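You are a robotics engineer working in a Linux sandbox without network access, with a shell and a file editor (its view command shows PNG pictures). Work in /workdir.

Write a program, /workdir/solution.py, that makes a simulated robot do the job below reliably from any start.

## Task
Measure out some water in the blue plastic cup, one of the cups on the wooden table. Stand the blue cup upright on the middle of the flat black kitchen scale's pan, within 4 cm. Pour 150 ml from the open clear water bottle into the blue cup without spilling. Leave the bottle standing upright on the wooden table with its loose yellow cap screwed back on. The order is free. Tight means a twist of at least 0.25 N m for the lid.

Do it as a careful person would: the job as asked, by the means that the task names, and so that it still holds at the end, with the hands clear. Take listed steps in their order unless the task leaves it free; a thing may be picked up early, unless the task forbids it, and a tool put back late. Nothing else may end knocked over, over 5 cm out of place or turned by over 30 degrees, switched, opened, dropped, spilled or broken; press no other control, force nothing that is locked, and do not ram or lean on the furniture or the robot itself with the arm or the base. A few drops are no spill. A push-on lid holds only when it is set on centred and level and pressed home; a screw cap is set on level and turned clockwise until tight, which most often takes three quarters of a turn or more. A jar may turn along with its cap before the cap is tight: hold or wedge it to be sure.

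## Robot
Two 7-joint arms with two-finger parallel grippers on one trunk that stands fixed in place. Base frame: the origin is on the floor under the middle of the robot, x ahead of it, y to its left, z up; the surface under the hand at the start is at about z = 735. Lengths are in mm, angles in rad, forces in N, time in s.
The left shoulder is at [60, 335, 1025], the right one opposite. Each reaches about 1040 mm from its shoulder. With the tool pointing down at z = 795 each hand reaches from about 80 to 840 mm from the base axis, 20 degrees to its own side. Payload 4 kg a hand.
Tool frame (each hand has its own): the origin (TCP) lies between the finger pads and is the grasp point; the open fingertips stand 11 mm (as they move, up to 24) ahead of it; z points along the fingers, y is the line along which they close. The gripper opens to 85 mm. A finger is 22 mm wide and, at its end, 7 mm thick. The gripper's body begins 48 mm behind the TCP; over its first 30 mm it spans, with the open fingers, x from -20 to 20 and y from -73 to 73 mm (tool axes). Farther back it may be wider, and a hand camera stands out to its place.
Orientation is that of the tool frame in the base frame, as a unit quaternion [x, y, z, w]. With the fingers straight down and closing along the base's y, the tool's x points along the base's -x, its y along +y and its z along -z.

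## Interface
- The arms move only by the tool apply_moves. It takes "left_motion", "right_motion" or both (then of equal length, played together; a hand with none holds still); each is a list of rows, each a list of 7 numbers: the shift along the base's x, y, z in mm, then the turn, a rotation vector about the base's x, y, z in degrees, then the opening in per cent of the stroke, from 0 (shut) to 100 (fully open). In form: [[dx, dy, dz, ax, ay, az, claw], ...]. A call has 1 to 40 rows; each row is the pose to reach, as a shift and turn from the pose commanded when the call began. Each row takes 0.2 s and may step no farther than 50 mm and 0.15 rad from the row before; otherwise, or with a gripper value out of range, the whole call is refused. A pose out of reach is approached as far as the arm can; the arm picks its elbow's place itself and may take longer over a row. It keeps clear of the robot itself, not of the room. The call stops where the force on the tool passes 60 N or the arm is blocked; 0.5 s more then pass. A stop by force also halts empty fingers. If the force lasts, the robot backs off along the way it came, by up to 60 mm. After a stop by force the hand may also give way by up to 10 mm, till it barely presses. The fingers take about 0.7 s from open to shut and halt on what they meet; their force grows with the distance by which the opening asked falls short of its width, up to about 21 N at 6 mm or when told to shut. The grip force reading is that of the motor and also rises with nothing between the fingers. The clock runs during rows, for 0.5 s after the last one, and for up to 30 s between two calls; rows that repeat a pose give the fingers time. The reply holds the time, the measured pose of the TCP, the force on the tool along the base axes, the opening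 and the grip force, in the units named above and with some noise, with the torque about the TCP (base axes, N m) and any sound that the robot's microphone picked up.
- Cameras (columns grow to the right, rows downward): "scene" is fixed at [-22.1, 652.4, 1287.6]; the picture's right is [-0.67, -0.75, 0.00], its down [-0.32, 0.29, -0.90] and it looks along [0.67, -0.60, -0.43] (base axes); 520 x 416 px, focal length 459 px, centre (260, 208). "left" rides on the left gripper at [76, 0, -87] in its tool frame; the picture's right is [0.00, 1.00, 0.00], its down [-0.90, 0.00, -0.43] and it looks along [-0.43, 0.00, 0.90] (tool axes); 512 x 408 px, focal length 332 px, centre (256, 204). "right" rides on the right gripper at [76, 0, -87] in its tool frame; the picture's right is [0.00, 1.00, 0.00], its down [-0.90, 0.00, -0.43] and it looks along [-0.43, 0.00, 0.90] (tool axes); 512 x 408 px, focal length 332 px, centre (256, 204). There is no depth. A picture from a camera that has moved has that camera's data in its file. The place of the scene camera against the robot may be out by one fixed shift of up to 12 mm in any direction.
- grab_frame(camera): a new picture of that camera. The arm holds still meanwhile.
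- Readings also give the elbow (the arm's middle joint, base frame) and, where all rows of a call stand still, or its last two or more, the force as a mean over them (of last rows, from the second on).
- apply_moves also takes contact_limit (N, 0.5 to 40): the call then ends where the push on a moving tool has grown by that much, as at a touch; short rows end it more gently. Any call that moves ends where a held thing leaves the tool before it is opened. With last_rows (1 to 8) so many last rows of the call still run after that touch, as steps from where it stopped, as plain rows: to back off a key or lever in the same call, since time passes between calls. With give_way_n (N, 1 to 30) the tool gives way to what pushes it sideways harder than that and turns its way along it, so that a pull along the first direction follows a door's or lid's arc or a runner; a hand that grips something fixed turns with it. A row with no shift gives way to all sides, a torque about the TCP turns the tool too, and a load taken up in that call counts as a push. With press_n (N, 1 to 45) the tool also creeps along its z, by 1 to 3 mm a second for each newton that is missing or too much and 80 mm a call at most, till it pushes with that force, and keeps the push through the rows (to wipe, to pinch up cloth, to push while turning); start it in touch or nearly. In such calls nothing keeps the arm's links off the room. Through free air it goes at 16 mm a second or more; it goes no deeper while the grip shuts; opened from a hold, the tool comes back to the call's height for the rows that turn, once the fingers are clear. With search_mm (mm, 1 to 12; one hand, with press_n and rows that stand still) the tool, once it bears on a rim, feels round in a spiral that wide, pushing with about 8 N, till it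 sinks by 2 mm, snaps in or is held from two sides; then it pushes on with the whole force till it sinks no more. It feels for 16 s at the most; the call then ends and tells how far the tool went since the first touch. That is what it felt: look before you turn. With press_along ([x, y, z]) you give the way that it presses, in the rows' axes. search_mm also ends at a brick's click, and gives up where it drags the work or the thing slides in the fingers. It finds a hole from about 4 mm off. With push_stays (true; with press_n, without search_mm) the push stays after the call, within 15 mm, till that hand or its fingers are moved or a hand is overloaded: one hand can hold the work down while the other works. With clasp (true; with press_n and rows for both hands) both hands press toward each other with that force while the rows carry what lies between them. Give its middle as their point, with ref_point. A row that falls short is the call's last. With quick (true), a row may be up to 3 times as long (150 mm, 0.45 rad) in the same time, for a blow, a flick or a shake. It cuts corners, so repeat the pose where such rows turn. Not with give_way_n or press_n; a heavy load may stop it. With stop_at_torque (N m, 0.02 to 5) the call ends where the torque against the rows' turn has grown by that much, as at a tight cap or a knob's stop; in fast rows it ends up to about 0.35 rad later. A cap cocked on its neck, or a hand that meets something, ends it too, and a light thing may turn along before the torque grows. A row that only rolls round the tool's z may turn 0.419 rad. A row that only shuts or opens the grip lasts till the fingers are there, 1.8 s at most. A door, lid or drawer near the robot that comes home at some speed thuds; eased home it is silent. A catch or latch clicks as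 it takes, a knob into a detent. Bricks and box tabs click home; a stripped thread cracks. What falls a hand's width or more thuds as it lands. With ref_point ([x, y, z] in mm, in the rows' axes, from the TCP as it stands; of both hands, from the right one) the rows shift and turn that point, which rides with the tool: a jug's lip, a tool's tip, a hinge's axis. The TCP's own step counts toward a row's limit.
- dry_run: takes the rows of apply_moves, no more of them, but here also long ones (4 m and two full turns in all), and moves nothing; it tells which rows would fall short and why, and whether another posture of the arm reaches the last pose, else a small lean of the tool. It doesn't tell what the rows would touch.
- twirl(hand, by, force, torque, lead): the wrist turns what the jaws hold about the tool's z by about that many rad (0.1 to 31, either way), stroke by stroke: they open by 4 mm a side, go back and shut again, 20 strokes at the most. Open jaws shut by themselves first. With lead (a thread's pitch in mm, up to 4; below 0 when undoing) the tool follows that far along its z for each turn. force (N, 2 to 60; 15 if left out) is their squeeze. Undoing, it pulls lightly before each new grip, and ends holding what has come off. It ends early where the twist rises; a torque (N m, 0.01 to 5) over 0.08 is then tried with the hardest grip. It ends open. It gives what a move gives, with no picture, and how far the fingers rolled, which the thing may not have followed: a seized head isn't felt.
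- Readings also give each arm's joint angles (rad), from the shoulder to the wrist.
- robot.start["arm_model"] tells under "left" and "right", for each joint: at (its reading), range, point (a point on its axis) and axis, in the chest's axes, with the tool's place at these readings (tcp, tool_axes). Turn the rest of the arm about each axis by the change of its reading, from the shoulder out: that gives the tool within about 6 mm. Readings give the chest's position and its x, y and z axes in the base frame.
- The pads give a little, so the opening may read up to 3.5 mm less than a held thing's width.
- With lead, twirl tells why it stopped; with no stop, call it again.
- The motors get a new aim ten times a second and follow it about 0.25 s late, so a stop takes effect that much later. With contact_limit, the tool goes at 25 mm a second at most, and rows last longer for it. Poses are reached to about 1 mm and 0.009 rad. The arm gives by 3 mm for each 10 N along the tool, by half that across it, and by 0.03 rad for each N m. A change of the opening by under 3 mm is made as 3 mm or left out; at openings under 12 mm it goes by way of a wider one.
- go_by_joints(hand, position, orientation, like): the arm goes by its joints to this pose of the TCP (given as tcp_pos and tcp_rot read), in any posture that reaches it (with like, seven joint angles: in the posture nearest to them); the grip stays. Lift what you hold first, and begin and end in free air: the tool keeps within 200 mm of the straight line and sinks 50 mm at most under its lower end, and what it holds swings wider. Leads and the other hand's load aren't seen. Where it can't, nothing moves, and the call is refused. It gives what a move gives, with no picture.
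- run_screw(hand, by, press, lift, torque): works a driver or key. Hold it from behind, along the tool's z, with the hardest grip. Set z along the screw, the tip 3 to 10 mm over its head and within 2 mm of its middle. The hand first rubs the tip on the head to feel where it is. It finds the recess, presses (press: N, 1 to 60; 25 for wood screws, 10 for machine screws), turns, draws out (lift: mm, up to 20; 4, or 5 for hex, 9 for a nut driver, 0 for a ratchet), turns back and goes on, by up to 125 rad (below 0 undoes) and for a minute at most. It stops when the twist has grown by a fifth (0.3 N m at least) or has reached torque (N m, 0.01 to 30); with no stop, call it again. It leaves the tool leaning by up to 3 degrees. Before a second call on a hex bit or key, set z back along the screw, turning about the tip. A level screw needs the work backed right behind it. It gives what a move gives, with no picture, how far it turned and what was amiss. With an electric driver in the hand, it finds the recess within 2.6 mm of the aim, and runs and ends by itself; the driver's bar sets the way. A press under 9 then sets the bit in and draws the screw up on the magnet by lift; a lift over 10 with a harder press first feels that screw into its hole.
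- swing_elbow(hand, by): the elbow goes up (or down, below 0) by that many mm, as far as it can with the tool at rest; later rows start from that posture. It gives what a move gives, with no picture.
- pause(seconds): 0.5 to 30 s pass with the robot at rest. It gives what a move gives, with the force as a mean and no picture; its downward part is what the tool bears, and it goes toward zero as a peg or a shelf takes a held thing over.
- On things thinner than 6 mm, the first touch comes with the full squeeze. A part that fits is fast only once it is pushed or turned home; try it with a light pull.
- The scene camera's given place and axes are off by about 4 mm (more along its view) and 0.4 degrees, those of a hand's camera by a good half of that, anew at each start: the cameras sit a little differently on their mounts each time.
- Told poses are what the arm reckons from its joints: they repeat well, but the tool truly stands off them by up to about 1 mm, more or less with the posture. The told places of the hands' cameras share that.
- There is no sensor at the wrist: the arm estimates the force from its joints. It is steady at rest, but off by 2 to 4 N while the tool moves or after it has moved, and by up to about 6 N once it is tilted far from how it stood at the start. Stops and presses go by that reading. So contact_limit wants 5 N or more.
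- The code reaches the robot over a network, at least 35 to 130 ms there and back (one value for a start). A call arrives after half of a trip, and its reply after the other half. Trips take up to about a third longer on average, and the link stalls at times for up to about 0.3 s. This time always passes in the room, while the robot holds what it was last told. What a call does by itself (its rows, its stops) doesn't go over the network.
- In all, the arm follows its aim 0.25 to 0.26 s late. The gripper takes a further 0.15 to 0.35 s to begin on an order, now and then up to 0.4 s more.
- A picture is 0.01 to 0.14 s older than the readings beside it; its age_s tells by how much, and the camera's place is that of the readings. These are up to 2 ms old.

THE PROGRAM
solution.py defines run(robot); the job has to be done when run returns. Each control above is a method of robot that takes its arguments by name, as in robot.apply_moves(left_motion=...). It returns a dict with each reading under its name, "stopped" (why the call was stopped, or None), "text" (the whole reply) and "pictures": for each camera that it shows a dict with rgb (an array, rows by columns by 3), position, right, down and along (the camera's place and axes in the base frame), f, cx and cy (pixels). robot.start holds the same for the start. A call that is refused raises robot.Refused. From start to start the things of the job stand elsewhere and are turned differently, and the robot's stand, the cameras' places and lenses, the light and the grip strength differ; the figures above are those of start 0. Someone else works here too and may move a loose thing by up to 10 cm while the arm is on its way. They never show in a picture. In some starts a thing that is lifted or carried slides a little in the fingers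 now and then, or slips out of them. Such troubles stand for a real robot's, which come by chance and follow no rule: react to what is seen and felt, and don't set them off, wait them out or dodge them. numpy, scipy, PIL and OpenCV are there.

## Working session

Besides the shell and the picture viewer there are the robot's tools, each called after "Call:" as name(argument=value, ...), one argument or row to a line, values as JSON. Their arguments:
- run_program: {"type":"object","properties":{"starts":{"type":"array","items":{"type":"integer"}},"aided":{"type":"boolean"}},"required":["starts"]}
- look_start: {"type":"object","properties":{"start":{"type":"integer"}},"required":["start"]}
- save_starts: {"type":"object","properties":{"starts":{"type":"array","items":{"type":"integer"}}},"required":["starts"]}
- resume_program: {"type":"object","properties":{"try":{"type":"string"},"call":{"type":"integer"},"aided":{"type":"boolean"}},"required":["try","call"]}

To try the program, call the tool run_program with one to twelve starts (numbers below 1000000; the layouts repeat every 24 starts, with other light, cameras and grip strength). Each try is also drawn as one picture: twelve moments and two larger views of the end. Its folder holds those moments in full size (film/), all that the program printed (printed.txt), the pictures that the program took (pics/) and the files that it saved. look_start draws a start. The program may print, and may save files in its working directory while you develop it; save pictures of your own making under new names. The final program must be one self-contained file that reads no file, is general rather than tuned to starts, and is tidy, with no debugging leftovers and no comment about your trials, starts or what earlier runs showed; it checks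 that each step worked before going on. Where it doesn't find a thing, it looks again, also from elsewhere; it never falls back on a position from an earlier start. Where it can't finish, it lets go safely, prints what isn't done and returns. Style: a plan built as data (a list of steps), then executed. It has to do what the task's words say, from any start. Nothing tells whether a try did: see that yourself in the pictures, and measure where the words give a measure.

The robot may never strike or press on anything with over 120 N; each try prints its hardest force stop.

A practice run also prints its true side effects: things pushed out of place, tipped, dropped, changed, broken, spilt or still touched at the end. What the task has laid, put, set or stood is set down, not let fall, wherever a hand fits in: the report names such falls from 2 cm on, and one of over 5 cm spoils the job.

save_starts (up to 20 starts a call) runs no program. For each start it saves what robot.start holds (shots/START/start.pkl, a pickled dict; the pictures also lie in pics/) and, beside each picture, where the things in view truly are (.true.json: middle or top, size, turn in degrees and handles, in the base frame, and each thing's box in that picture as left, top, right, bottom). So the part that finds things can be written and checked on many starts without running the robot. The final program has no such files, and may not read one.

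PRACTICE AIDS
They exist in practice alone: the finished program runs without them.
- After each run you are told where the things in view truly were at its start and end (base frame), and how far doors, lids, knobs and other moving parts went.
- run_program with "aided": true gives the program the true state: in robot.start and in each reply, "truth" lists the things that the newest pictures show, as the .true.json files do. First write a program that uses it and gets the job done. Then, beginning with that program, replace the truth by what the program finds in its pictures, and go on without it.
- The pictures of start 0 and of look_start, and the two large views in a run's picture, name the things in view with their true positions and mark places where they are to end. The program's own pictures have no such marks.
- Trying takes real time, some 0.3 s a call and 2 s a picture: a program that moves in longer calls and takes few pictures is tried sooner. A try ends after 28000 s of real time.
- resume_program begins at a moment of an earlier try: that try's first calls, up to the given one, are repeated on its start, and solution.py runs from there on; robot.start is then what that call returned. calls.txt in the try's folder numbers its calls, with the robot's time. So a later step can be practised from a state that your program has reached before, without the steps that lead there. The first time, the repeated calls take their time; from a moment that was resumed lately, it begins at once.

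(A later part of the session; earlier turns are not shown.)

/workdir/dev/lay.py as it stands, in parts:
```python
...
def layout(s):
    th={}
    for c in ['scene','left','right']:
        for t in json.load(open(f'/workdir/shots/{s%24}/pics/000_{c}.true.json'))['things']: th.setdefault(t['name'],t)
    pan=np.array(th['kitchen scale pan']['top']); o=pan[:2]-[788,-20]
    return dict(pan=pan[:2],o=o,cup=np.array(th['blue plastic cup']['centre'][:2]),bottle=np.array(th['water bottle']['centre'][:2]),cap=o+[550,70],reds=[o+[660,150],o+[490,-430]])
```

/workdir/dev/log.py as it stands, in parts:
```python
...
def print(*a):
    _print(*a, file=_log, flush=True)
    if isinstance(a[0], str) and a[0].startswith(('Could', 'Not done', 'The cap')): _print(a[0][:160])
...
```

```bash
cd /workdir/dev; cat log.py; cat show.py; cat tv.py; cat t4.py; cat lay.py; cat kin.py; cat sim3.py; ls ../runs | tail -30; ls ../shots | head -50
```

```text
# ---------------- development logging
import pickle as _pickle, time as _time
_run = run
_print = print
_log = open('log.txt', 'w')
def print(*a):
    _print(*a, file=_log, flush=True)
    if isinstance(a[0], str) and a[0].startswith(('Could', 'Not done', 'The cap')): _print(a[0][:160])
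np.set_printoptions(precision=1, suppress=True, linewidth=200)
class _Proxy:
    NAMES = ('blue plastic cup', 'water bottle', 'lid', 'kitchen scale pan')
    def __init__(s, robot):
        s.r = robot; s.start = robot.start; s.Refused = robot.Refused; s.n = 0; s.last = robot.start; s.seen = {}
    def __getattr__(s, name):
        def f(**k):
            s.n += 1
            try: o = getattr(s.r, name)(**k)
            except s.r.Refused as e:
                print(s.n, name, 'REFUSED', e); raise
            if name == 'grab_frame':
                p = o['pictures'][k['camera']]
                _pickle.dump(dict(p, truth=o.get('truth'), last={a: b for a, b in s.last.items() if a not in ('pictures', 'truth', 'arm_model')}), open(f'v{s.n:03d}.pkl', 'wb'))
                msg = ''
                for t in o.get('truth') or []:
                    if t['name'] in s.NAMES:
                        v = (t.get('centre', t.get('top')), t.get('tilt'))
                        if s.seen.get(t['name']) != v: s.seen[t['name']] = v; msg += f" [{t['name'][:5]} {v[0]} {v[1]}]"
                print(s.n, 'look', k['camera'], msg)
                return {a: b for a, b in o.items() if a != 'truth'}
            s.last = o
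            h = k.get('hand') or ('left' if 'left_motion' in k else 'right' if 'right_motion' in k else None)
            extra = {a: b for a, b in k.items() if a not in ('left_motion', 'right_motion', 'hand', 'like', 'position', 'orientation')}
            more = {a: b for a, b in o.items() if not a.startswith(('left', 'right', 'chest', 'stopped', 'head')) and a not in ('t', 'text', 'stopped', 'pictures', 'truth')}
            if h:
                print(s.n, name[:5], h[0].upper(), len(k.get(h + '_motion', [])), extra or '', 't', o['t'], o[h + '_tcp_pos'], 'gap', o[h + '_finger_gap'], 'F', o[h + '_force'], 'q', np.round(o[h + '_joint angles'], 1), 'e', np.round(o[h + '_elbow']).astype(int), (o['stopped'] or '')[:90], more or '')
            return {a: b for a, b in o.items() if a != 'truth'}
        return f
def run(robot):
    t = _time.process_time()
    _run(_Proxy(robot))
    print('cpu', round(_time.process_time() - t, 1))
import sys,pickle,cv2,numpy as np,glob
# show.py run cols scale n...
run=f'/workdir/runs/{sys.argv[1]}'; cols=int(sys.argv[2]); k=float(sys.argv[3]); ims=[]
for n in sys.argv[4:]:
    im=pickle.load(open(f'{run}/v{int(n):03d}.pkl','rb'))['rgb'][:,:,::-1].copy(); o=np.zeros((416,520,3),np.uint8); im=im[:416,:520]; o[:im.shape[0],:im.shape[1]]=im
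    cv2.putText(o,n,(5,18),0,0.7,(0,255,0),2); ims.append(o)
while len(ims)%cols: ims.append(np.zeros_like(ims[0]))
im=np.vstack([np.hstack(ims[i:i+cols]) for i in range(0,len(ims),cols)])
cv2.imwrite('/workdir/dev/g.png',cv2.resize(im,None,fx=k,fy=k,interpolation=cv2.INTER_AREA))
import sys,time,pickle,glob
sys.path.insert(0,'/workdir/dev')
exec(''.join(open(f'/workdir/dev/{f}.py').read() for f in ('p1_base','p2_font','p2_see')))
from lay import layout
np.set_printoptions(precision=1,suppress=True,linewidth=200)
def view_of(d,h): return View(d['pictures'][h],np.array(d[h+'_tcp_pos']),Rotation.from_quat(d[h+'_tcp_rot']),d[h+'_finger_gap'])
def vload(f,h=None):
    p=pickle.load(open(f,'rb')); l=p['last']
    h=h or min(('left','right'),key=lambda h:np.linalg.norm(np.array(l[h+'_tcp_pos'])-p['position']))
    v=View(p,np.array(l[h+'_tcp_pos']),Rotation.from_quat(l[h+'_tcp_rot']),l[h+'_finger_gap']); v.truth={t['name']:t for t in p.get('truth') or []}; return v
if __name__=='__main__':
  for s in range(24):
    L=layout(s); d=pickle.load(open(f'/workdir/shots/{s}/start.pkl','rb'))
    for h in ('right','left'):
        if d[h+'_tcp_pos'][1]>400: continue
        v=view_of(d,h); t=time.time(); c=np.array([700,-80.])
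        cups=find_cups(v,c,480); n=find_neck(v,c,480); k=find_cap(v,c,480); p=find_panel(v,c,480)
        e=lambda a,b: '-' if a is None else str(a-b)
        print(s,h[0],'cups',[(round(min(apart(x.xy,y) for y in L['reds']+[L['cup']])),round(x.blueness,2),'B' if apart(x.xy,L['cup'])<20 else '') for x in cups],'neck',e(n,L['bottle']),'cap',e(k,L['cap']),'pan',p and (str(pan_middle(p)-L['pan']),round(p.heading),p.grams,round(p.match,2)),round(time.time()-t,1))
from tv import *
for run in sys.argv[1:]:
  for f in sorted(glob.glob(f'/workdir/runs/{run}/v*.pkl'))[:10]:
    view=v=vload(f); n=int(f[-7:-4]); middle = view.eye[:2] + 0.5 * view.axes[2, :2] * (view.eye[2] - TABLE) / -view.axes[2, 2]
    p=find_panel(v,middle,400)
    print(n,[(c.xy,round(c.blueness,2)) for c in find_cups(v,middle,480)],'cap',find_cap(v,middle,400),'neck',find_neck(v,middle,400),p and (p.xy,round(p.match,2)))
import json,pickle,numpy as np
def layout(s):
    th={}
    for c in ['scene','left','right']:
        for t in json.load(open(f'/workdir/shots/{s%24}/pics/000_{c}.true.json'))['things']: th.setdefault(t['name'],t)
    pan=np.array(th['kitchen scale pan']['top']); o=pan[:2]-[788,-20]
    return dict(pan=pan[:2],o=o,cup=np.array(th['blue plastic cup']['centre'][:2]),bottle=np.array(th['water bottle']['centre'][:2]),cap=o+[550,70],reds=[o+[660,150],o+[490,-430]])
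import numpy as np,pickle
from scipy.spatial.transform import Rotation as Rot
M=pickle.load(open('/workdir/shots/0/start.pkl','rb'))['arm_model']
CH=np.array([0,0,1024.7])
def rod(a,t):
    K=np.array([[0,-a[2],a[1]],[a[2],0,-a[0]],[-a[1],a[0],0]]); return np.eye(3)+np.sin(t)*K+(1-np.cos(t))*K@K
def fk(h,q):
    m=M[h]; R=np.eye(3); t=np.zeros(3); P=[];A=[]
    for i in range(7):
        a=np.array(m['axis'][i]); a/=np.linalg.norm(a); p=np.array(m['point'][i])
        P.append(R@p+t+CH); A.append(R@a)
        r=rod(a,q[i]-m['at'][i]); t=t+R@(p-r@p); R=R@r
    tcp=R@np.array(m['tcp'])+t+CH; Rt=R@np.array(m['tool_axes']).T
    return tcp,Rt,np.array(P),np.array(A)
def step(h,q,pos,rot,it=4,rest=None,k=0):
    lim=np.array(M[h]['range'])
    for _ in range(it):
        p,R,P,A=fk(h,q)
        e=np.r_[(pos-p)/1000,0.3*(rot*Rot.from_matrix(R).inv()).as_rotvec()]
        J=np.vstack([np.cross(A,p-P).T/1000,0.3*A.T])
        Ji=J.T@np.linalg.inv(J@J.T+1e-4*np.eye(6))
        dq=Ji@e
        if rest is not None: dq+=k*(np.eye(7)-Ji@J)@(rest-q)
        q=np.clip(q+dq,lim[:,0],lim[:,1])
    return q
def track(h,q,pos,rot,**k):
    p0,R0,_,_=fk(h,q); r0=Rot.from_matrix(R0); w=(rot*r0.inv()).as_rotvec(); d=np.array(pos)-p0
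    n=int(max(2,np.linalg.norm(d)/15,np.linalg.norm(w)/0.04))
    for u in np.arange(1,n+1)/n: q=step(h,q,p0+u*d,Rot.from_rotvec(w*u)*r0,it=2,**k)
    return step(h,q,pos,rot,it=5)
if __name__=='__main__':
    import sys; sys.path.insert(0,'/workdir/dev')
    from core import aim
    np.set_printoptions(precision=2,suppress=True)
    q=np.array([1.39, 0.25, 1.38, 1.36, -0.25, 1.73, -0.06])
    for p,r,ref in [([520,-220,1130],aim(10,28),[1.61, 0.05, 1.45, 1.7, -0.07, 0.95, 0.03]),([430,-330,1130],aim(45,50),[1.39, -0.96, 0.94, 2.04, 0.53, 0.89, 0.28]),([470,22,1005],aim(50,70),[2.89, -0.61, 2.18, 2.47, 0.06, -0.85, 0.5]),([492.7, 48.2, 834.9],aim(50,70),[3.02, -1.32, 2.29, 2.37, 0.19, -1.23, 0.96])]:
        q=track('right',q,np.array(p,float),r); print(q,ref)
    q=np.array([-1.47, -0.42, -1.14, 1.5, -0.39, 1.81, 0.27])
    for p,r,ref in [([520,60,1130],aim(-15,28),[-1.65, -0.61, -1.51, 1.46, -0.77, 1.24, 0.35]),([620,130,1130],aim(-5,45),[-1.76, -0.63, -1.54, 1.63, -0.96, 0.82, 0.47]),([906,133,982],aim(-10,45),[-2.55, -1.16, -1.93, 0.79, -1.22, 0.85, 0.43])]:
        q=track('left',q,np.array(p,float),r); print(q,ref)
import sys; sys.path.insert(0,'/workdir/dev')
exec(''.join(open(f'/workdir/dev/{f}.py').read() for f in ('p1_base','p2_font','p2_see','p3_hand','p4_job')))
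import kin; from lay import layout
np.set_printoptions(precision=1,suppress=True,linewidth=200)
LIM=np.array(kin.M['right']['range'])
def go(h,q,pose,w):
    p0,R0,_,_=kin.fk(h,q)
    for p,r in glide((p0,Rotation.from_matrix(R0)),pose,40,7):
        q=kin.track(h,q,p,r); m=np.minimum(q-LIM[:,0],LIM[:,1]-q)
        if m.min()<w.get('lim',(9,0))[0]: w['lim']=(round(m.min(),2),int(m.argmin())+1)
    w['err']=max(w.get('err',0),round(np.linalg.norm(kin.fk(h,q)[0]-pose[0])))
    return q
if __name__=='__main__':
  q0=np.array([-1.3,0.5,-1.5,1.6,0.2,1.1,0.6]); q0=kin.track('right',q0,*RIGHT_PARK)
  ST=((75,170),(65,70),(55,25),(2,0))
  for s in map(int,sys.argv[1:]):
    L=layout(s); posts=[(*c,855,48.5) for c in L['reds']]; b=L['bottle']; print('layout',s,b,round(bearing('right',b)))
    for hd in range(-60,126,10):
        w={}; q=q0; poses=[(at(b,815+up)-back*level(hd),aim(hd,70)) for back,up in ST]
        for p in poses: q=go('right',q,p,w)
        qg=q; e=kin.fk('right',q)[2][3]
        q=go('right',q,(poses[-1][0]+60*UP,poses[-1][1]),w); w2={}
        for t in (0,50,100): q=go('right',q,pour_pose(L['pan'],t),w2)
        print(hd,'room',round(min(room(*p,85,posts) for p in poses)),'stretch',round(min(np.linalg.norm(p-310*r.apply(UP)-SHOULDER['right']) for p,r in poses)),w,w2,qg,e.round(),q,kin.fk('right',q)[2][3].round())
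003_start0
004_start0
005_start1
006_start0
007_start0
008_start3
009_start3
010_start0
010_start1
011_start0
011_start19
011_start2
011_start20
011_start23
011_start4
011_start7
011_start9
0
1
10
11
12
13
14
15
16
17
18
19
2
20
21
22
23
3
4
5
6
7
8
9
```

```bash
cd /workdir/dev; python3 - <<'E'
from lay import *
np.set_printoptions(precision=0,suppress=True,linewidth=200)
for s in range(24):
    L=layout(s); print(s,'o',L['o'],'cup',L['cup'],'bottle',L['bottle'],'pan',L['pan'],'red',L['reds'][0],'d(b,red)',round(np.linalg.norm(L['bottle']-L['reds'][0])),round(np.linalg.norm(L['bottle']-L['reds'][1])),'d(c,red)',round(np.linalg.norm(L['cup']-L['reds'][0])),'d(b,cap)',round(np.linalg.norm(L['bottle']-L['cap'])))
E
python3 t4.py 011_start2 011_start20 011_start23
```

```text
0 o [50.  0.] cup [861. 275.] bottle [523.   6.] pan [838. -20.] red [710. 150.] d(b,red) 236 436 d(c,red) 196 d(b,cap) 100
1 o [  0. -50.] cup [957. 177.] bottle [542. 108.] pan [788. -70.] red [660. 100.] d(b,red) 118 590 d(c,red) 307 d(b,cap) 88
2 o [0. 0.] cup [765. 285.] bottle [550. 154.] pan [788. -20.] red [660. 150.] d(b,red) 110 587 d(c,red) 171 d(b,cap) 84
3 o [0. 0.] cup [920. 172.] bottle [480.  12.] pan [788. -20.] red [660. 150.] d(b,red) 227 442 d(c,red) 261 d(b,cap) 91
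4 o [-50.   0.] cup [772. 240.] bottle [475. -64.] pan [738. -20.] red [610. 150.] d(b,red) 253 368 d(c,red) 185 d(b,cap) 136
5 o [-50. -50.] cup [817. 175.] bottle [454. -65.] pan [738. -70.] red [610. 100.] d(b,red) 227 415 d(c,red) 220 d(b,cap) 97
6 o [0. 0.] cup [760. 284.] bottle [522. -87.] pan [788. -20.] red [660. 150.] d(b,red) 274 344 d(c,red) 167 d(b,cap) 159
7 o [  0. -50.] cup [1007.   53.] bottle [442. -82.] pan [788. -70.] red [660. 100.] d(b,red) 284 401 d(c,red) 350 d(b,cap) 149
8 o [  0. -50.] cup [828. 160.] bottle [435. -89.] pan [788. -70.] red [660. 100.] d(b,red) 294 395 d(c,red) 178 d(b,cap) 158
9 o [-50. -50.] cup [809. 119.] bottle [361. -69.] pan [738. -70.] red [610. 100.] d(b,red) 301 419 d(c,red) 200 d(b,cap) 165
10 o [  0. -50.] cup [894. 174.] bottle [ 554. -148.] pan [788. -70.] red [660. 100.] d(b,red) 270 338 d(c,red) 245 d(b,cap) 168
11 o [-50. -50.] cup [786. 209.] bottle [553. -59.] pan [738. -70.] red [610. 100.] d(b,red) 169 436 d(c,red) 207 d(b,cap) 95
12 o [50. 50.] cup [975. 256.] bottle [ 602. -104.] pan [838.  30.] red [710. 200.] d(b,red) 323 283 d(c,red) 271 d(b,cap) 224
13 o [0. 0.] cup [874. 256.] bottle [522. -92.] pan [788. -20.] red [660. 150.] d(b,red) 279 340 d(c,red) 239 d(b,cap) 164
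14 o [0. 0.] cup [953. 147.] bottle [432.  -1.] pan [788. -20.] red [660. 150.] d(b,red) 273 433 d(c,red) 293 d(b,cap) 138
15 o [0. 0.] cup [871. 164.] bottle [597. -38.] pan [788. -20.] red [660. 150.] d(b,red) 198 406 d(c,red) 211 d(b,cap) 118
16 o [-50. -50.] cup [797. 156.] bottle [525. -52.] pan [738. -70.] red [610. 100.] d(b,red) 174 436 d(c,red) 195 d(b,cap) 76
17 o [-50. -50.] cup [944. 153.] bottle [378. -78.] pan [738. -70.] red [610. 100.] d(b,red) 292 407 d(c,red) 338 d(b,cap) 156
18 o [  0. -50.] cup [935. 200.] bottle [424. -51.] pan [788. -70.] red [660. 100.] d(b,red) 280 434 d(c,red) 293 d(b,cap) 145
19 o [-50. -50.] cup [630. 282.] bottle [ 486. -183.] pan [738. -70.] red [610. 100.] d(b,red) 309 301 d(c,red) 183 d(b,cap) 203
20 o [-50.  50.] cup [659. 350.] bottle [539.   3.] pan [738.  30.] red [610. 200.] d(b,red) 209 396 d(c,red) 158 d(b,cap) 123
21 o [ 0. 50.] cup [700. 350.] bottle [590.  -8.] pan [788.  30.] red [660. 200.] d(b,red) 219 385 d(c,red) 155 d(b,cap) 134
22 o [  0. -50.] cup [710. 254.] bottle [ 545. -182.] pan [788. -70.] red [660. 100.] d(b,red) 305 303 d(c,red) 162 d(b,cap) 202
23 o [-50. -50.] cup [849. 274.] bottle [ 489. -291.] pan [738. -70.] red [610. 100.] d(b,red) 409 195 d(c,red) 296 d(b,cap) 311
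5 [(array([661. , 148.7]), 0.0), (array([766.6, 284.3]), 0.14)] cap [551.3  68.4] neck [550.6 152.8] (array([684.9, -21.2]), 0.96)
7 [(array([ 492.7, -427. ]), 0.0)] cap [553.1  77.5] neck None (array([687.9, -14.1]), 0.96)
9 [(array([661.2, 148.9]), 0.0), (array([766.5, 284.5]), -0.04)] cap [551.7  69. ] neck [550.2 152.7] None
11 [(array([661.8, 148.1]), 0.0)] cap [551.4  68.2] neck None None
13 [(array([660.9, 148.8]), 0.0)] cap None neck None (array([685.6, -20.9]), 0.95)
15 [(array([764.8, 283.3]), 0.0), (array([660.1, 148.3]), 0.0)] cap None neck None (array([684.7, -21.4]), 0.97)
17 [(array([766.6, 284.2]), 0.11), (array([661.3, 148.9]), 0.0)] cap None neck [550.9 151.7] (array([685.2, -19.9]), 0.96)
19 [(array([661., 149.]), -0.41)] cap [551.2  68.6] neck [550.4 152.8] (array([684.9, -21.4]), 0.96)
21 [(array([664.7, 160.5]), -0.41)] cap [552.7  78.6] neck [553.1 167.6] (array([687.5, -13.8]), 0.95)
23 [(array([ 492.9, -428.3]), 0.0)] cap [554.   76.4] neck None (array([688.7, -15.4]), 0.96)
5 [(array([610.9, 199.2]), 0.0), (array([658.9, 347.3]), -0.03)] cap [502.5 119.8] neck [541.1   5.2] None
7 [(array([ 442. , -379.2]), 0.0)] cap None neck [540.2  -1.1] (array([633.9,  24.4]), 0.96)
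9 [(array([613.7, 198.9]), 0.0)] cap None neck None (array([638.1,  30.8]), 0.98)
11 [] cap [502.9 117.7] neck [541.6   1.7] None
13 [] cap None neck None None
15 [(array([613.9, 199.2]), 0.0)] cap None neck None None
17 [(array([612.9, 201.4]), 0.0), (array([660.9, 349.2]), 0.0)] cap [504.2 121.5] neck None (array([637.1,  33.4]), 0.97)
19 [(array([608.7, 197.6]), -0.44)] cap [500.7 118.9] neck [538.3   3.7] (array([633.1,  29.8]), 0.99)
21 [(array([610.8, 195.7]), -0.36)] cap [502.  119.1] neck [539.9   1.3] (array([634.2,  27.7]), 0.94)
23 [] cap None neck None (array([635.7,  25.8]), 0.96)
5 [(array([611.4, 101.6]), 0.0), (array([850.3, 274. ]), 0.34)] cap [502.   22.3] neck None (array([634.8, -66.8]), 0.97)
7 [(array([ 439.4, -479.6]), -0.49)] cap [500.6  23.6] neck [ 487.9 -291. ] (array([634.7, -68.8]), 0.97)
9 [(array([612.9, 102.9]), 0.0), (array([851.5, 276.1]), 0.1)] cap [506.3  24. ] neck None None
11 [(array([612.8, 100.1]), 0.0)] cap [503.5  21.5] neck None None
15 [(array([850.7, 275.9]), 0.0)] cap None neck None None
17 [(array([850.4, 275.4]), 0.0)] cap None neck None None
19 [(array([851.2, 274.9]), 0.0)] cap None neck None None
22 [] cap None neck None None
24 [] cap None neck None None
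29 [] cap None neck None (array([637.6, -66.7]), 0.97)
```

```bash
cd /workdir/dev; cat ../runs/011_start0/log.txt | cut -c1-230 | head -150
```

```text
== raise the hands
1 apply L 4  t 1.4 [330.0, 230.7, 1170.4] gap 85.3 F [0.3, 0.4, -0.5] q [-0.1 -0.1 -0.4  1.5 -0.   1.7  2.8] e [  35  334 1445]  
2 go_by R 0  t 7.5 [499.8, -220.1, 1079.7] gap 85.3 F [2.0, 1.9, -2.7] q [-1.4  0.7 -1.7  2.1  0.1  0.4  0.8] e [  95 -589 1355]  
3 go_by L 0  t 16.9 [499.7, 120.0, 1129.9] gap 85.3 F [-1.2, 1.4, 0.8] q [ 0.4  0.1 -0.   1.7  0.1  0.9 -0.2] e [  83  325 1445]  
== find the things
4 apply L 1  t 17.7 [499.9, 119.8, 1125.1] gap 85.3 F [-1.2, 0.8, 1.9] q [ 0.4  0.1 -0.   1.7  0.1  0.9 -0.2] e [  84  324 1445]  
5 look left  [blue  [861.0, 275.0, 795.0] 0] [kitch [838.0, -20.0, 753.0] None] [water [523.0, 6.0, 841.0] 0] [lid [600.0, 70.0, 741.0] 0]
6 apply R 6  t 21.6 [520.5, -320.2, 1126.3] gap 85.3 F [0.1, 0.2, -1.1] q [-1.3  0.5 -1.5  1.6  0.1  1.1  0.6] e [ 105 -506 1405]  
7 look right 
8 apply L 5  t 25.8 [619.8, 129.5, 1124.3] gap 85.3 F [-1.4, 2.0, 1.2] q [ 0.5  0.2  0.1  1.7  0.5  0.6 -0.7] e [ 137  290 1437]  
9 look left 
10 apply L 7  t 29.4 [560.1, -29.3, 1125.2] gap 85.3 F [-2.2, 1.6, 2.0] q [ 0.5  0.3 -0.2  1.4  0.2  0.8 -0.3] e [ 174  268 1425]  
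11 look left 
12 apply R 1  t 32.0 [519.6, -319.9, 1124.4] gap 85.3 F [0.2, -0.5, -0.8] q [-1.3  0.5 -1.5  1.6  0.2  1.1  0.6] e [ 105 -503 1406]  
== pick up the blue cup
13 apply L 16  t 35.9 [839.2, 212.0, 960.5] gap 37.4 F [-1.2, 1.1, 1.5] q [ 0.4  0.9  0.2  0.9  0.3  0.8 -0.5] e [ 372  222 1286]  
14 apply L 1  t 36.8 [839.1, 212.2, 959.0] gap 37.4 F [-0.7, 0.9, 1.6] q [ 0.4  0.9  0.2  0.9  0.3  0.8 -0.5] e [ 371  221 1286]  
15 look left 
16 apply L 5  t 38.7 [858.3, 222.9, 892.9] gap 37.4 F [-1.5, 0.8, 3.3] q [ 0.3  1.   0.2  0.9  0.3  0.7 -0.5] e [ 397  217 1251]  
17 look left 
18 apply L 3  t 40.4 [868.2, 223.6, 850.1] gap 37.4 F [0.0, 1.9, 1.8] q [ 0.3  1.1  0.2  0.9  0.3  0.7 -0.5] e [ 412  214 1224]  
19 look left 
20 apply L 2  t 42.3 [868.2, 223.7, 851.9] gap 9.7 F [-0.1, 1.7, 4.2] q [ 0.3  1.1  0.2  0.9  0.3  0.7 -0.5] e [ 412  215 1224]  
21 apply L 4  t 43.7 [868.1, 223.5, 882.4] gap 8.6 F [0.7, 1.2, 1.0] q [ 0.3  1.   0.2  0.9  0.3  0.7 -0.5] e [ 406  221 1238]  
22 look left  [blue  [870.0, 265.0, 823.0] 4]
== stand the cup on the scale
23 apply L 18  t 48.1 [815.1, -66.1, 882.1] gap 8.6 F [-1.4, 1.0, 1.8] q [ 0.6  1.1  0.   0.7  0.3  0.7 -0.3] e [ 380  132 1213]  
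24 look left  [blue  [837.0, -30.0, 822.0] 4]
25 apply L 4 {'contact_limit': 6} t 50.0 [815.6, -66.5, 873.7] gap 8.6 F [-2.3, 0.5, 4.0] q [ 0.6  1.1  0.   0.7  0.3  0.7 -0.3] e [ 381  130 1209] stopped in row 4 (left hand): the force on the tool changed by as much as was aske
26 apply L 2  t 51.4 [815.5, -66.2, 873.4] gap 37.4 F [-2.1, 0.9, 2.9] q [ 0.6  1.1  0.   0.7  0.3  0.7 -0.3] e [ 381  130 1209]  
27 apply L 8  t 53.7 [786.1, -61.0, 978.5] gap 37.4 F [-0.3, 2.5, 1.4] q [ 0.6  0.9 -0.   0.8  0.3  0.9 -0.2] e [ 349  148 1270]  
== weigh the empty cup
28 apply L 8  t 56.4 [669.7, 51.1, 959.4] gap 85.3 F [-3.0, 1.2, 0.5] q [ 0.5  0.6  0.1  2.   0.3 -0.7 -0.2] e [ 281  228 1368]  
29 look left  [blue  [837.0, -34.0, 813.0] 0]
30 apply L 1  t 57.5 [670.3, 51.5, 959.3] gap 85.3 F [-4.0, 0.9, 0.7] q [ 0.5  0.6  0.1  2.   0.3 -0.7 -0.2] e [ 283  228 1367]  
31 look left 
32 look left 
34 look left 
== pick up the bottle
35 apply L 7  t 61.6 [670.3, 51.4, 1125.1] gap 85.3 F [-1.8, 1.0, 0.4] q [ 0.1  0.4 -0.4  1.3  0.3  0.7 -0.2] e [ 233  311 1408]  
36 go_by L 0  t 63.9 [441.0, 62.5, 1124.9] gap 85.3 F [-2.3, 2.6, 0.6] q [ 0.5 -0.1 -0.1  1.9 -0.   0.6  0.1] e [  30  351 1444]  
37 apply L 1  t 64.8 [457.8, 49.2, 1125.3] gap 85.3 F [-3.0, 3.2, 1.3] q [ 0.5 -0.  -0.1  1.9 -0.   0.6  0. ] e [  49  342 1445]  
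38 look left 
39 apply R 11  t 67.9 [481.5, -110.7, 985.0] gap 85.3 F [2.0, 1.6, -0.9] q [-1.   1.2 -1.4  2.2  0.3  0.1  1.1] e [ 266 -661 1183]  
40 apply R 1  t 68.7 [482.0, -110.0, 984.8] gap 85.3 F [1.8, 1.8, -1.1] q [-1.   1.2 -1.4  2.2  0.3  0.1  1.1] e [ 267 -660 1184]  
41 look left 
42 apply R 5  t 70.6 [481.1, -110.6, 904.8] gap 85.3 F [2.4, 1.0, -0.3] q [-0.9  1.4 -1.3  2.2  0.4 -0.1  1.2] e [ 295 -665 1121]  
43 look left 
44 apply R 4  t 72.3 [485.6, -101.4, 840.4] gap 85.3 F [2.1, 1.1, 1.3] q [-0.9  1.5 -1.1  2.2  0.5 -0.1  1.2] e [ 318 -661 1056]  
45 look left 
46 apply R 4  t 73.9 [502.8, -54.2, 824.5] gap 85.3 F [2.4, 1.1, -0.4] q [-0.7  1.5 -1.1  2.1  0.5 -0.2  1.2] e [ 369 -615 1055]  
47 look left 
48 apply R 4  t 75.7 [522.0, 0.3, 815.4] gap 85.3 F [2.1, 0.7, -3.0] q [-0.6  1.5 -1.1  2.1  0.5 -0.3  1.2] e [ 411 -560 1049]  
49 look left 
50 apply R 2  t 78.1 [521.5, 0.3, 815.5] gap 61.2 F [2.0, 1.6, -3.2] q [-0.6  1.5 -1.1  2.1  0.5 -0.3  1.2] e [ 411 -561 1048]  
51 apply R 6  t 79.9 [521.3, 0.1, 875.4] gap 61.2 F [2.8, 1.5, -7.3] q [-0.6  1.4 -1.2  2.1  0.4 -0.3  1.1] e [ 402 -559 1112]  
== pour the water
52 apply R 22  t 85.0 [839.7, -166.0, 874.5] gap 61.2 F [-0.7, 0.7, -6.0] q [-0.2  1.3 -1.   1.6 -0.4 -1.   1.1] e [ 448 -434 1152]  
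53 apply L 11  t 87.9 [670.7, 51.8, 959.3] gap 85.3 F [-5.4, 1.1, 1.0] q [-0.   0.7 -0.6  2.  -0.1 -0.6  0.5] e [ 332  349 1346]  
54 look left  [water [847.0, -166.0, 901.0] 1]
56 look left 
57 look left 
58 apply R 15  t 93.3 [841.5, -167.0, 874.9] gap 61.2 F [-0.3, -0.3, -2.9] q [ 0.   1.2 -0.6  1.5 -0.6 -1.2  1.6] e [ 453 -318 1175]  
59 apply R 1  t 94.3 [840.6, -168.6, 872.0] gap 61.2 F [-0.2, -0.4, -4.1] q [ 0.1  1.2 -0.6  1.5 -0.6 -1.2  1.6] e [ 454 -312 1172]  
60 look left  [water [845.0, -150.0, 889.0] 47]
      tilt 47.5 g 13 flow 0.0
61 apply R 1  t 95.4 [841.2, -173.9, 871.1] gap 61.2 F [-0.5, 0.3, -4.3] q [ 0.1  1.2 -0.6  1.5 -0.6 -1.2  1.6] e [ 454 -309 1172]  
62 look left  [water [846.0, -153.0, 887.0] 50]
      tilt 50.0 g 13 flow 0.0
63 apply R 1  t 96.4 [840.9, -175.4, 869.4] gap 61.2 F [-0.6, 1.1, -5.1] q [ 0.1  1.2 -0.6  1.5 -0.6 -1.2  1.7] e [ 454 -304 1171]  
64 look left  [water [846.0, -154.0, 885.0] 52]
      tilt 52.5 g 13 flow 0.0
65 apply R 1  t 97.3 [843.0, -177.9, 867.3] gap 61.2 F [0.7, 1.5, -4.0] q [ 0.1  1.2 -0.6  1.5 -0.6 -1.2  1.7] e [ 455 -298 1167]  
66 look left  [water [848.0, -157.0, 882.0] 55]
      tilt 55.0 g 13 flow 0.0
67 apply R 1  t 98.3 [841.8, -181.3, 867.6] gap 61.2 F [1.4, 1.4, -4.5] q [ 0.1  1.2 -0.5  1.5 -0.6 -1.3  1.7] e [ 454 -295 1169]  
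68 look left  [water [846.0, -159.0, 881.0] 58]
      tilt 57.5 g 13 flow 0.0
69 apply R 1  t 99.3 [842.2, -184.0, 869.2] gap 61.2 F [-0.7, 1.8, -4.8] q [ 0.1  1.2 -0.5  1.5 -0.6 -1.3  1.7] e [ 455 -294 1166]  
70 look left  [water [847.0, -161.0, 882.0] 60]
      tilt 60.0 g 13 flow 0.0
71 apply R 1  t 100.3 [842.5, -183.8, 871.6] gap 61.2 F [-0.4, 1.3, -5.6] q [ 0.1  1.2 -0.5  1.5 -0.6 -1.3  1.8] e [ 454 -289 1167]  
72 look left  [water [847.0, -161.0, 883.0] 62]
      tilt 62.5 g 13 flow 0.0
73 apply R 1  t 101.3 [842.9, -188.0, 874.5] gap 61.2 F [-1.2, 1.8, -5.6] q [ 0.1  1.2 -0.5  1.5 -0.6 -1.3  1.8] e [ 453 -286 1168]  
74 look left  [water [847.0, -164.0, 885.0] 65]
      tilt 65.0 g 13 flow 0.0
75 apply R 1  t 102.3 [842.1, -188.8, 876.3] gap 61.2 F [-1.4, 1.7, -4.7] q [ 0.1  1.2 -0.5  1.5 -0.6 -1.3  1.8] e [ 453 -282 1168]  
76 look left  [water [846.0, -165.0, 886.0] 67]
      tilt 67.5 g 13 flow 0.0
77 apply R 1  t 103.3 [842.7, -190.9, 881.4] gap 61.2 F [-1.2, 1.4, -6.3] q [ 0.1  1.2 -0.5  1.5 -0.6 -1.3  1.8] e [ 451 -280 1172]  
78 look left  [water [847.0, -166.0, 890.0] 70]
      tilt 70.0 g 13 flow 0.0
79 apply R 1  t 104.2 [843.7, -190.9, 884.3] gap 61.2 F [-0.9, 2.0, -6.4] q [ 0.2  1.2 -0.4  1.5 -0.6 -1.3  1.9] e [ 450 -271 1171]  
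80 look left  [water [848.0, -166.0, 891.0] 73]
      tilt 72.5 g 13 flow 0.0
81 apply R 1  t 105.4 [842.6, -192.6, 887.1] gap 61.2 F [-1.7, 2.0, -5.8] q [ 0.2  1.2 -0.4  1.5 -0.6 -1.3  1.9] e [ 449 -271 1173]  
82 look left  [water [847.0, -167.0, 894.0] 75]
      tilt 75.0 g 13 flow 0.0
83 apply R 1  t 106.4 [843.6, -192.3, 890.3] gap 61.2 F [-1.5, 0.8, -5.3] q [ 0.2  1.2 -0.4  1.5 -0.6 -1.3  1.9] e [ 449 -263 1171]  
84 look left  [water [848.0, -167.0, 896.0] 77]
      tilt 77.5 g 13 flow 0.0
85 apply R 1  t 107.4 [842.5, -192.0, 895.8] gap 61.2 F [-1.5, 0.9, -3.9] q [ 0.2  1.2 -0.4  1.5 -0.6 -1.3  2. ] e [ 448 -263 1173]  
86 look left  [water [847.0, -166.0, 900.0] 80]
      tilt 80.0 g 15 flow 0.0
87 apply R 1  t 108.4 [843.2, -194.4, 898.6] gap 61.2 F [-1.3, 1.7, -5.5] q [ 0.2  1.2 -0.4  1.5 -0.6 -1.3  2. ] e [ 447 -263 1175]  
88 look left  [water [847.0, -168.0, 902.0] 81]
      tilt 81.5 g 31 flow 2.0
89 apply R 1  t 109.4 [843.4, -192.7, 898.5] gap 61.2 F [-1.3, 1.3, -4.3] q [ 0.2  1.2 -0.4  1.5 -0.6 -1.3  2. ] e [ 448 -260 1173]  
90 look left  [water [848.0, -167.0, 902.0] 82]
      tilt 82.0 g 45 flow 16.0
91 apply R 1  t 110.4 [842.6, -193.7, 901.1] gap 61.2 F [-1.5, 2.2, -4.6] q [ 0.2  1.2 -0.4  1.5 -0.6 -1.3  2. ] e [ 446 -261 1177]  
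92 look left  [water [847.0, -168.0, 904.0] 83]
      tilt 82.6 g 60 flow 14.0
93 apply R 1  t 111.4 [843.5, -192.8, 901.9] gap 61.2 F [-1.1, 1.8, -3.7] q [ 0.2  1.2 -0.4  1.5 -0.6 -1.3  2. ] e [ 446 -258 1175]  
94 look left  [water [848.0, -167.0, 904.0] 83]
      tilt 83.2 g 72 flow 15.0
95 apply R 1  t 112.4 [842.8, -193.9, 904.6] gap 61.2 F [-0.4, 1.8, -4.3] q [ 0.2  1.2 -0.4  1.5 -0.6 -1.3  2. ] e [ 445 -259 1178]  
96 look left  [water [847.0, -168.0, 907.0] 84]
      tilt 84.0 g 85 flow 12.0
97 apply R 1  t 113.4 [843.4, -192.6, 904.9] gap 61.2 F [-0.6, 1.0, -4.0] q [ 0.2  1.2 -0.4  1.5 -0.6 -1.3  2. ] e [ 445 -255 1177]  
98 look left  [water [848.0, -166.0, 907.0] 85]
      tilt 84.7 g 97 flow 13.0
99 apply R 1  t 114.4 [842.9, -192.8, 907.6] gap 61.2 F [0.5, 2.6, -3.8] q [ 0.2  1.2 -0.4  1.5 -0.6 -1.3  2. ] e [ 444 -255 1179]  
100 look left  [water [847.0, -167.0, 909.0] 86]
      tilt 85.5 g 112 flow 12.0
101 apply R 1  t 115.4 [843.1, -192.8, 909.3] gap 61.2 F [0.3, 3.0, -4.3] q [ 0.2  1.2 -0.4  1.5 -0.6 -1.4  2. ] e [ 444 -253 1178]  
102 look left  [water [848.0, -167.0, 911.0] 86]
      tilt 86.0 g 128 flow 15.0
103 apply R 1  t 116.4 [843.1, -193.2, 909.0] gap 61.2 F [0.3, 2.4, -3.7] q [ 0.2  1.2 -0.4  1.5 -0.6 -1.3  2. ] e [ 444 -255 1180]  
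104 look left  [water [847.0, -167.0, 911.0] 86]
      tilt 86.2 g 139 flow 16.0
105 apply R 1  t 117.4 [843.4, -192.7, 910.0] gap 61.2 F [-1.2, 1.0, -4.0] q [ 0.2  1.2 -0.4  1.5 -0.6 -1.3  2.1] e [ 444 -253 1180]  
106 look left  [water [848.0, -167.0, 911.0] 86]
      tilt 86.4 g 150 flow 11.0
107 apply R 1  t 118.5 [843.2, -193.2, 909.0] gap 61.2 F [-0.6, 1.2, -4.0] q [ 0.2  1.2 -0.4  1.5 -0.6 -1.3  2. ] e [ 444 -253 1178]  
108 look left  [water [848.0, -167.0, 910.0] 86]
      tilt 86.1 g 158 flow 11.0
109 apply R 2  t 119.7 [842.5, -191.5, 886.6] gap 61.2 F [-1.3, -0.1, -2.6] q [ 0.2  1.2 -0.4  1.5 -0.6 -1.3  1.9] e [ 450 -273 1171]  
110 look left  [water [847.0, -166.0, 894.0] 74]
112 look left 
114 look left 
145 g of water are in the cup
115 apply R 4  t 123.8 [842.9, -192.5, 903.0] gap 61.2 F [-1.6, 1.4, -5.5] q [ 0.2  1.2 -0.4  1.5 -0.6 -1.3  2. ] e [ 446 -257 1176]  
116 apply R 1  t 124.7 [844.0, -193.9, 904.0] gap 61.2 F [-1.1, 0.4, -4.3] q [ 0.2  1.2 -0.4  1.5 -0.6 -1.3  2. ] e [ 445 -256 1178]  
117 look left  [water [848.0, -168.0, 906.0] 85]
      tilt 84.3 g 158 flow 0.0
118 apply R 1  t 125.7 [842.6, -192.4, 906.5] gap 61.2 F [-0.5, -0.4, -2.8] q [ 0.2  1.2 -0.4  1.5 -0.6 -1.3  2. ] e [ 444 -253 1178]  
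119 look left  [water [847.0, -166.0, 909.0] 85]
      tilt 85.0 g 158 flow 0.0
```

```bash
cd /workdir/dev; python3 show.py 011_start2 3 0.8 5 9 11 15 17 19; cp g.png g1.png; python3 show.py 011_start20 3 0.8 5 9 11 15 17 19; sed -n 150,260p ../runs/011_start0/log.txt | cut -c1-250
```

```text
      tilt 85.0 g 158 flow 0.0
120 apply R 1  t 126.7 [843.4, -193.8, 908.0] gap 61.2 F [-1.3, -0.3, -3.5] q [ 0.2  1.2 -0.4  1.5 -0.6 -1.3  2. ] e [ 444 -254 1180]  
121 look left  [water [847.0, -167.0, 910.0] 86]
      tilt 85.7 g 158 flow 0.0
122 apply R 1  t 127.7 [843.0, -192.2, 909.4] gap 61.2 F [-0.5, -0.5, -4.1] q [ 0.2  1.2 -0.4  1.5 -0.6 -1.3  2. ] e [ 444 -252 1179]  
123 look left  [water [847.0, -166.0, 911.0] 86]
      tilt 86.4 g 160 flow 0.0
124 apply R 1  t 128.9 [843.3, -193.6, 911.3] gap 61.2 F [0.5, 0.7, -3.1] q [ 0.2  1.2 -0.4  1.5 -0.6 -1.4  2.1] e [ 444 -254 1178]  
125 look left  [water [847.0, -167.0, 912.0] 87]
      tilt 86.6 g 166 flow 2.0
126 apply R 2  t 130.1 [842.9, -190.9, 885.0] gap 61.2 F [0.4, 0.7, -1.6] q [ 0.2  1.2 -0.4  1.5 -0.6 -1.3  1.9] e [ 450 -269 1172]  
127 look left  [water [847.0, -166.0, 892.0] 75]
129 look left 
159 g of water are in the cup
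130 apply R 25  t 137.2 [840.0, -166.8, 875.7] gap 61.2 F [0.5, 0.3, -1.6] q [-0.2  1.3 -0.9  1.6 -0.4 -1.   1.1] e [ 447 -433 1154]  
== stand the bottle on the table
131 apply L 10  t 140.1 [472.6, -17.3, 1125.8] gap 85.3 F [-2.8, 2.1, -0.4] q [ 0.9  0.1  0.2  1.7 -0.1  0.6  0.1] e [  87  305 1444]  
132 apply R 20  t 144.7 [534.7, -72.1, 874.8] gap 61.2 F [3.3, 1.2, -2.9] q [-0.7  1.4 -1.2  2.2  0.4 -0.2  1.1] e [ 356 -616 1113]  
133 apply R 18 {'contact_limit': 6} t 148.9 [534.2, -71.9, 815.5] gap 61.2 F [2.3, 0.8, -2.7] q [-0.7  1.5 -1.1  2.1  0.5 -0.3  1.2] e [ 365 -619 1050] stopped in row 17 (right hand): the force on the tool changed by as much as was asked; the 
134 apply R 2  t 150.1 [534.2, -71.9, 815.5] gap 74.2 F [2.5, 1.1, -2.5] q [-0.7  1.5 -1.1  2.1  0.5 -0.3  1.2] e [ 365 -619 1049]  
135 apply R 2  t 152.1 [534.4, -72.0, 815.6] gap 61.2 F [2.5, 0.3, -2.8] q [-0.7  1.5 -1.1  2.1  0.5 -0.3  1.2] e [ 366 -617 1054]  
136 look left  [water [537.0, -66.0, 842.0] 0]
== pick up the cap
137 go_by L 0  t 154.3 [510.9, 114.1, 1124.6] gap 85.3 F [-2.9, 0.3, 1.1] q [ 0.7 -0.   0.3  1.9 -0.   0.6  0. ] e [  60  337 1446]  
138 apply L 2  t 155.3 [482.4, 125.7, 1125.1] gap 85.3 F [-2.0, 1.2, -0.5] q [ 0.7 -0.1  0.3  1.9  0.1  0.6 -0. ] e [  38  358 1444]  
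139 look left 
140 apply L 27  t 161.8 [599.7, 66.3, 894.7] gap 60.1 F [-0.2, 0.3, 0.2] q [ 0.5  0.8  0.2  1.1 -0.1  1.2  2.2] e [ 326  176 1312]  
141 apply L 1  t 162.7 [601.3, 67.3, 895.6] gap 60.1 F [-1.1, 1.3, -0.2] q [ 0.5  0.8  0.2  1.1 -0.1  1.2  2.2] e [ 327  180 1313]  
142 look left  [water [537.0, -66.0, 841.0] 0]
143 apply L 5  t 164.7 [596.1, 71.3, 827.7] gap 60.1 F [-0.7, -0.9, 1.1] q [ 0.5  0.9  0.2  1.2 -0.1  1.   2.2] e [ 342  172 1295]  
144 look left  [water [537.0, -66.0, 842.0] 0]
145 apply L 3  t 166.3 [595.5, 69.8, 790.7] gap 60.1 F [-0.7, -0.3, 2.4] q [ 0.5  0.9  0.2  1.3 -0.2  1.   2.2] e [ 353  164 1277]  
146 look left 
147 apply L 2  t 167.7 [596.5, 71.1, 760.0] gap 60.1 F [-0.3, 0.0, 1.2] q [ 0.5  1.   0.1  1.3 -0.2  0.9  2.2] e [ 365  162 1261]  
148 look left 
149 apply L 2  t 169.7 [596.1, 70.9, 760.4] gap 31.3 F [-0.3, 0.7, 0.2] q [ 0.5  1.   0.2  1.3 -0.2  0.9  2.2] e [ 363  161 1262]  
150 apply L 16  t 173.5 [596.0, 71.4, 1019.2] gap 31.3 F [-0.7, -0.2, -0.2] q [ 0.5  0.7  0.2  0.9 -0.1  1.5  2.2] e [ 307  193 1337]  
== set the cap on the bottle
151 apply L 23  t 178.8 [537.7, -69.8, 1020.0] gap 31.3 F [-1.0, 2.4, -0.6] q [ 0.9  0.8  0.5  0.7 -0.4  1.7  0.2] e [ 272   94 1302]  
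152 apply L 20  t 183.5 [537.3, -69.4, 1020.9] gap 31.3 F [-0.9, 0.5, -0.9] q [ 0.8  0.8  0.3  0.7 -0.2  1.6  1.7] e [ 283  116 1310]  
153 look left  [water [537.0, -66.0, 841.0] 0] [lid [539.0, -68.0, 1002.0] 0]
154 apply L 20  t 188.3 [537.3, -69.0, 1019.3] gap 31.3 F [0.1, 0.0, -0.1] q [ 0.9  0.8  0.5  0.7 -0.4  1.7  0.2] e [ 270   94 1303]  
155 apply L 20  t 192.9 [536.8, -69.0, 1019.9] gap 31.3 F [0.2, -0.2, 0.9] q [ 0.9  0.9  0.8  0.7 -0.6  1.7 -1.3] e [ 261   71 1289]  
156 look left  [lid [536.0, -70.0, 1001.0] 0]
      neck [537.1 -65.6] camera [ 1.7  2.2 -0. ] in hand [ 2.  -0.2  0. ]
157 apply L 10  t 195.7 [537.0, -66.0, 985.7] gap 31.3 F [-1.7, 0.4, 0.8] q [ 0.9  0.9  0.7  0.8 -0.5  1.6 -0.5] e [ 257   78 1298]  
158 apply L 1  t 196.6 [536.3, -65.3, 981.0] gap 31.3 F [-0.5, 0.0, 0.9] q [ 0.9  0.9  0.7  0.9 -0.5  1.6 -0.5] e [ 256   77 1298]  
159 apply L 6 {'contact_limit': 6} t 198.4 [537.3, -65.4, 966.6] gap 31.3 F [-0.8, -0.3, 3.2] q [ 0.9  0.9  0.7  0.9 -0.5  1.5 -0.5] e [ 256   75 1296] stopped in row 6 (left hand): the force on the tool changed by as much as was asked; the c 
== screw the cap tight
160 twirl L 0 {'by': 12, 'force': 15, 'torque': 0.45, 'lead': 3.0} t 228.1 [536.0, -65.0, 964.4] gap 47.5 F [-1.2, 1.3, -0.4] q [ 0.8  0.8  0.3  0.9 -0.2  1.5 -0. ] e [ 277  110 1311] the twist at the wrist rose to the torque asked for {'fingers roll
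== take the hands away
161 apply L 4  t 229.6 [536.4, -64.7, 1027.3] gap 60.5 F [0.9, -0.6, -0.5] q [ 0.8  0.8  0.3  0.7 -0.2  1.6 -0. ] e [ 280  117 1314]  
162 apply R 2  t 231.0 [534.1, -71.8, 815.6] gap 85.0 F [2.0, 2.1, -2.1] q [-0.7  1.5 -1.1  2.1  0.5 -0.3  1.2] e [ 366 -617 1053]  
163 apply R 17  t 235.0 [484.7, -178.8, 1005.1] gap 85.0 F [2.2, 2.3, -3.8] q [-1.2  1.2 -1.5  2.2  0.4  0.2  0.9] e [ 192 -697 1183]  
164 apply R 10  t 237.7 [519.7, -318.7, 1125.7] gap 85.0 F [-0.4, -0.4, 0.0] q [-1.3  0.5 -1.5  1.6  0.2  1.1  0.6] e [ 111 -522 1396]  
== check the result
165 apply L 9  t 240.1 [474.6, -14.1, 1124.6] gap 85.3 F [-2.1, 2.1, 0.2] q [ 0.9  0.1  0.3  1.8 -0.1  0.6  0.1] e [  86  304 1444]  
166 look left  [water [536.0, -67.0, 841.0] 0] [lid [536.0, -67.0, 945.0] 0]
167 apply L 10  t 243.2 [674.5, 50.5, 960.1] gap 85.3 F [-5.1, 1.5, 1.3] q [-0.1  0.7 -0.6  2.  -0.2 -0.6  0.5] e [ 337  356 1341]  
168 look left 
169 apply L 1  t 244.4 [673.3, 49.7, 960.3] gap 85.3 F [-4.3, 2.2, 2.0] q [-0.1  0.7 -0.6  2.  -0.1 -0.6  0.5] e [ 337  356 1341]  
170 look left 
171 look left 
173 look left 
The cap is on the bottle and the cup holds 159 g of water.
174 apply L 7  t 248.6 [722.0, 29.0, 1124.7] gap 85.3 F [-2.2, 1.4, -1.2] q [ 0.5  0.5  0.2  1.1 -0.2  0.8  0.1] e [ 247  222 1386]  
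cpu 12.8
```

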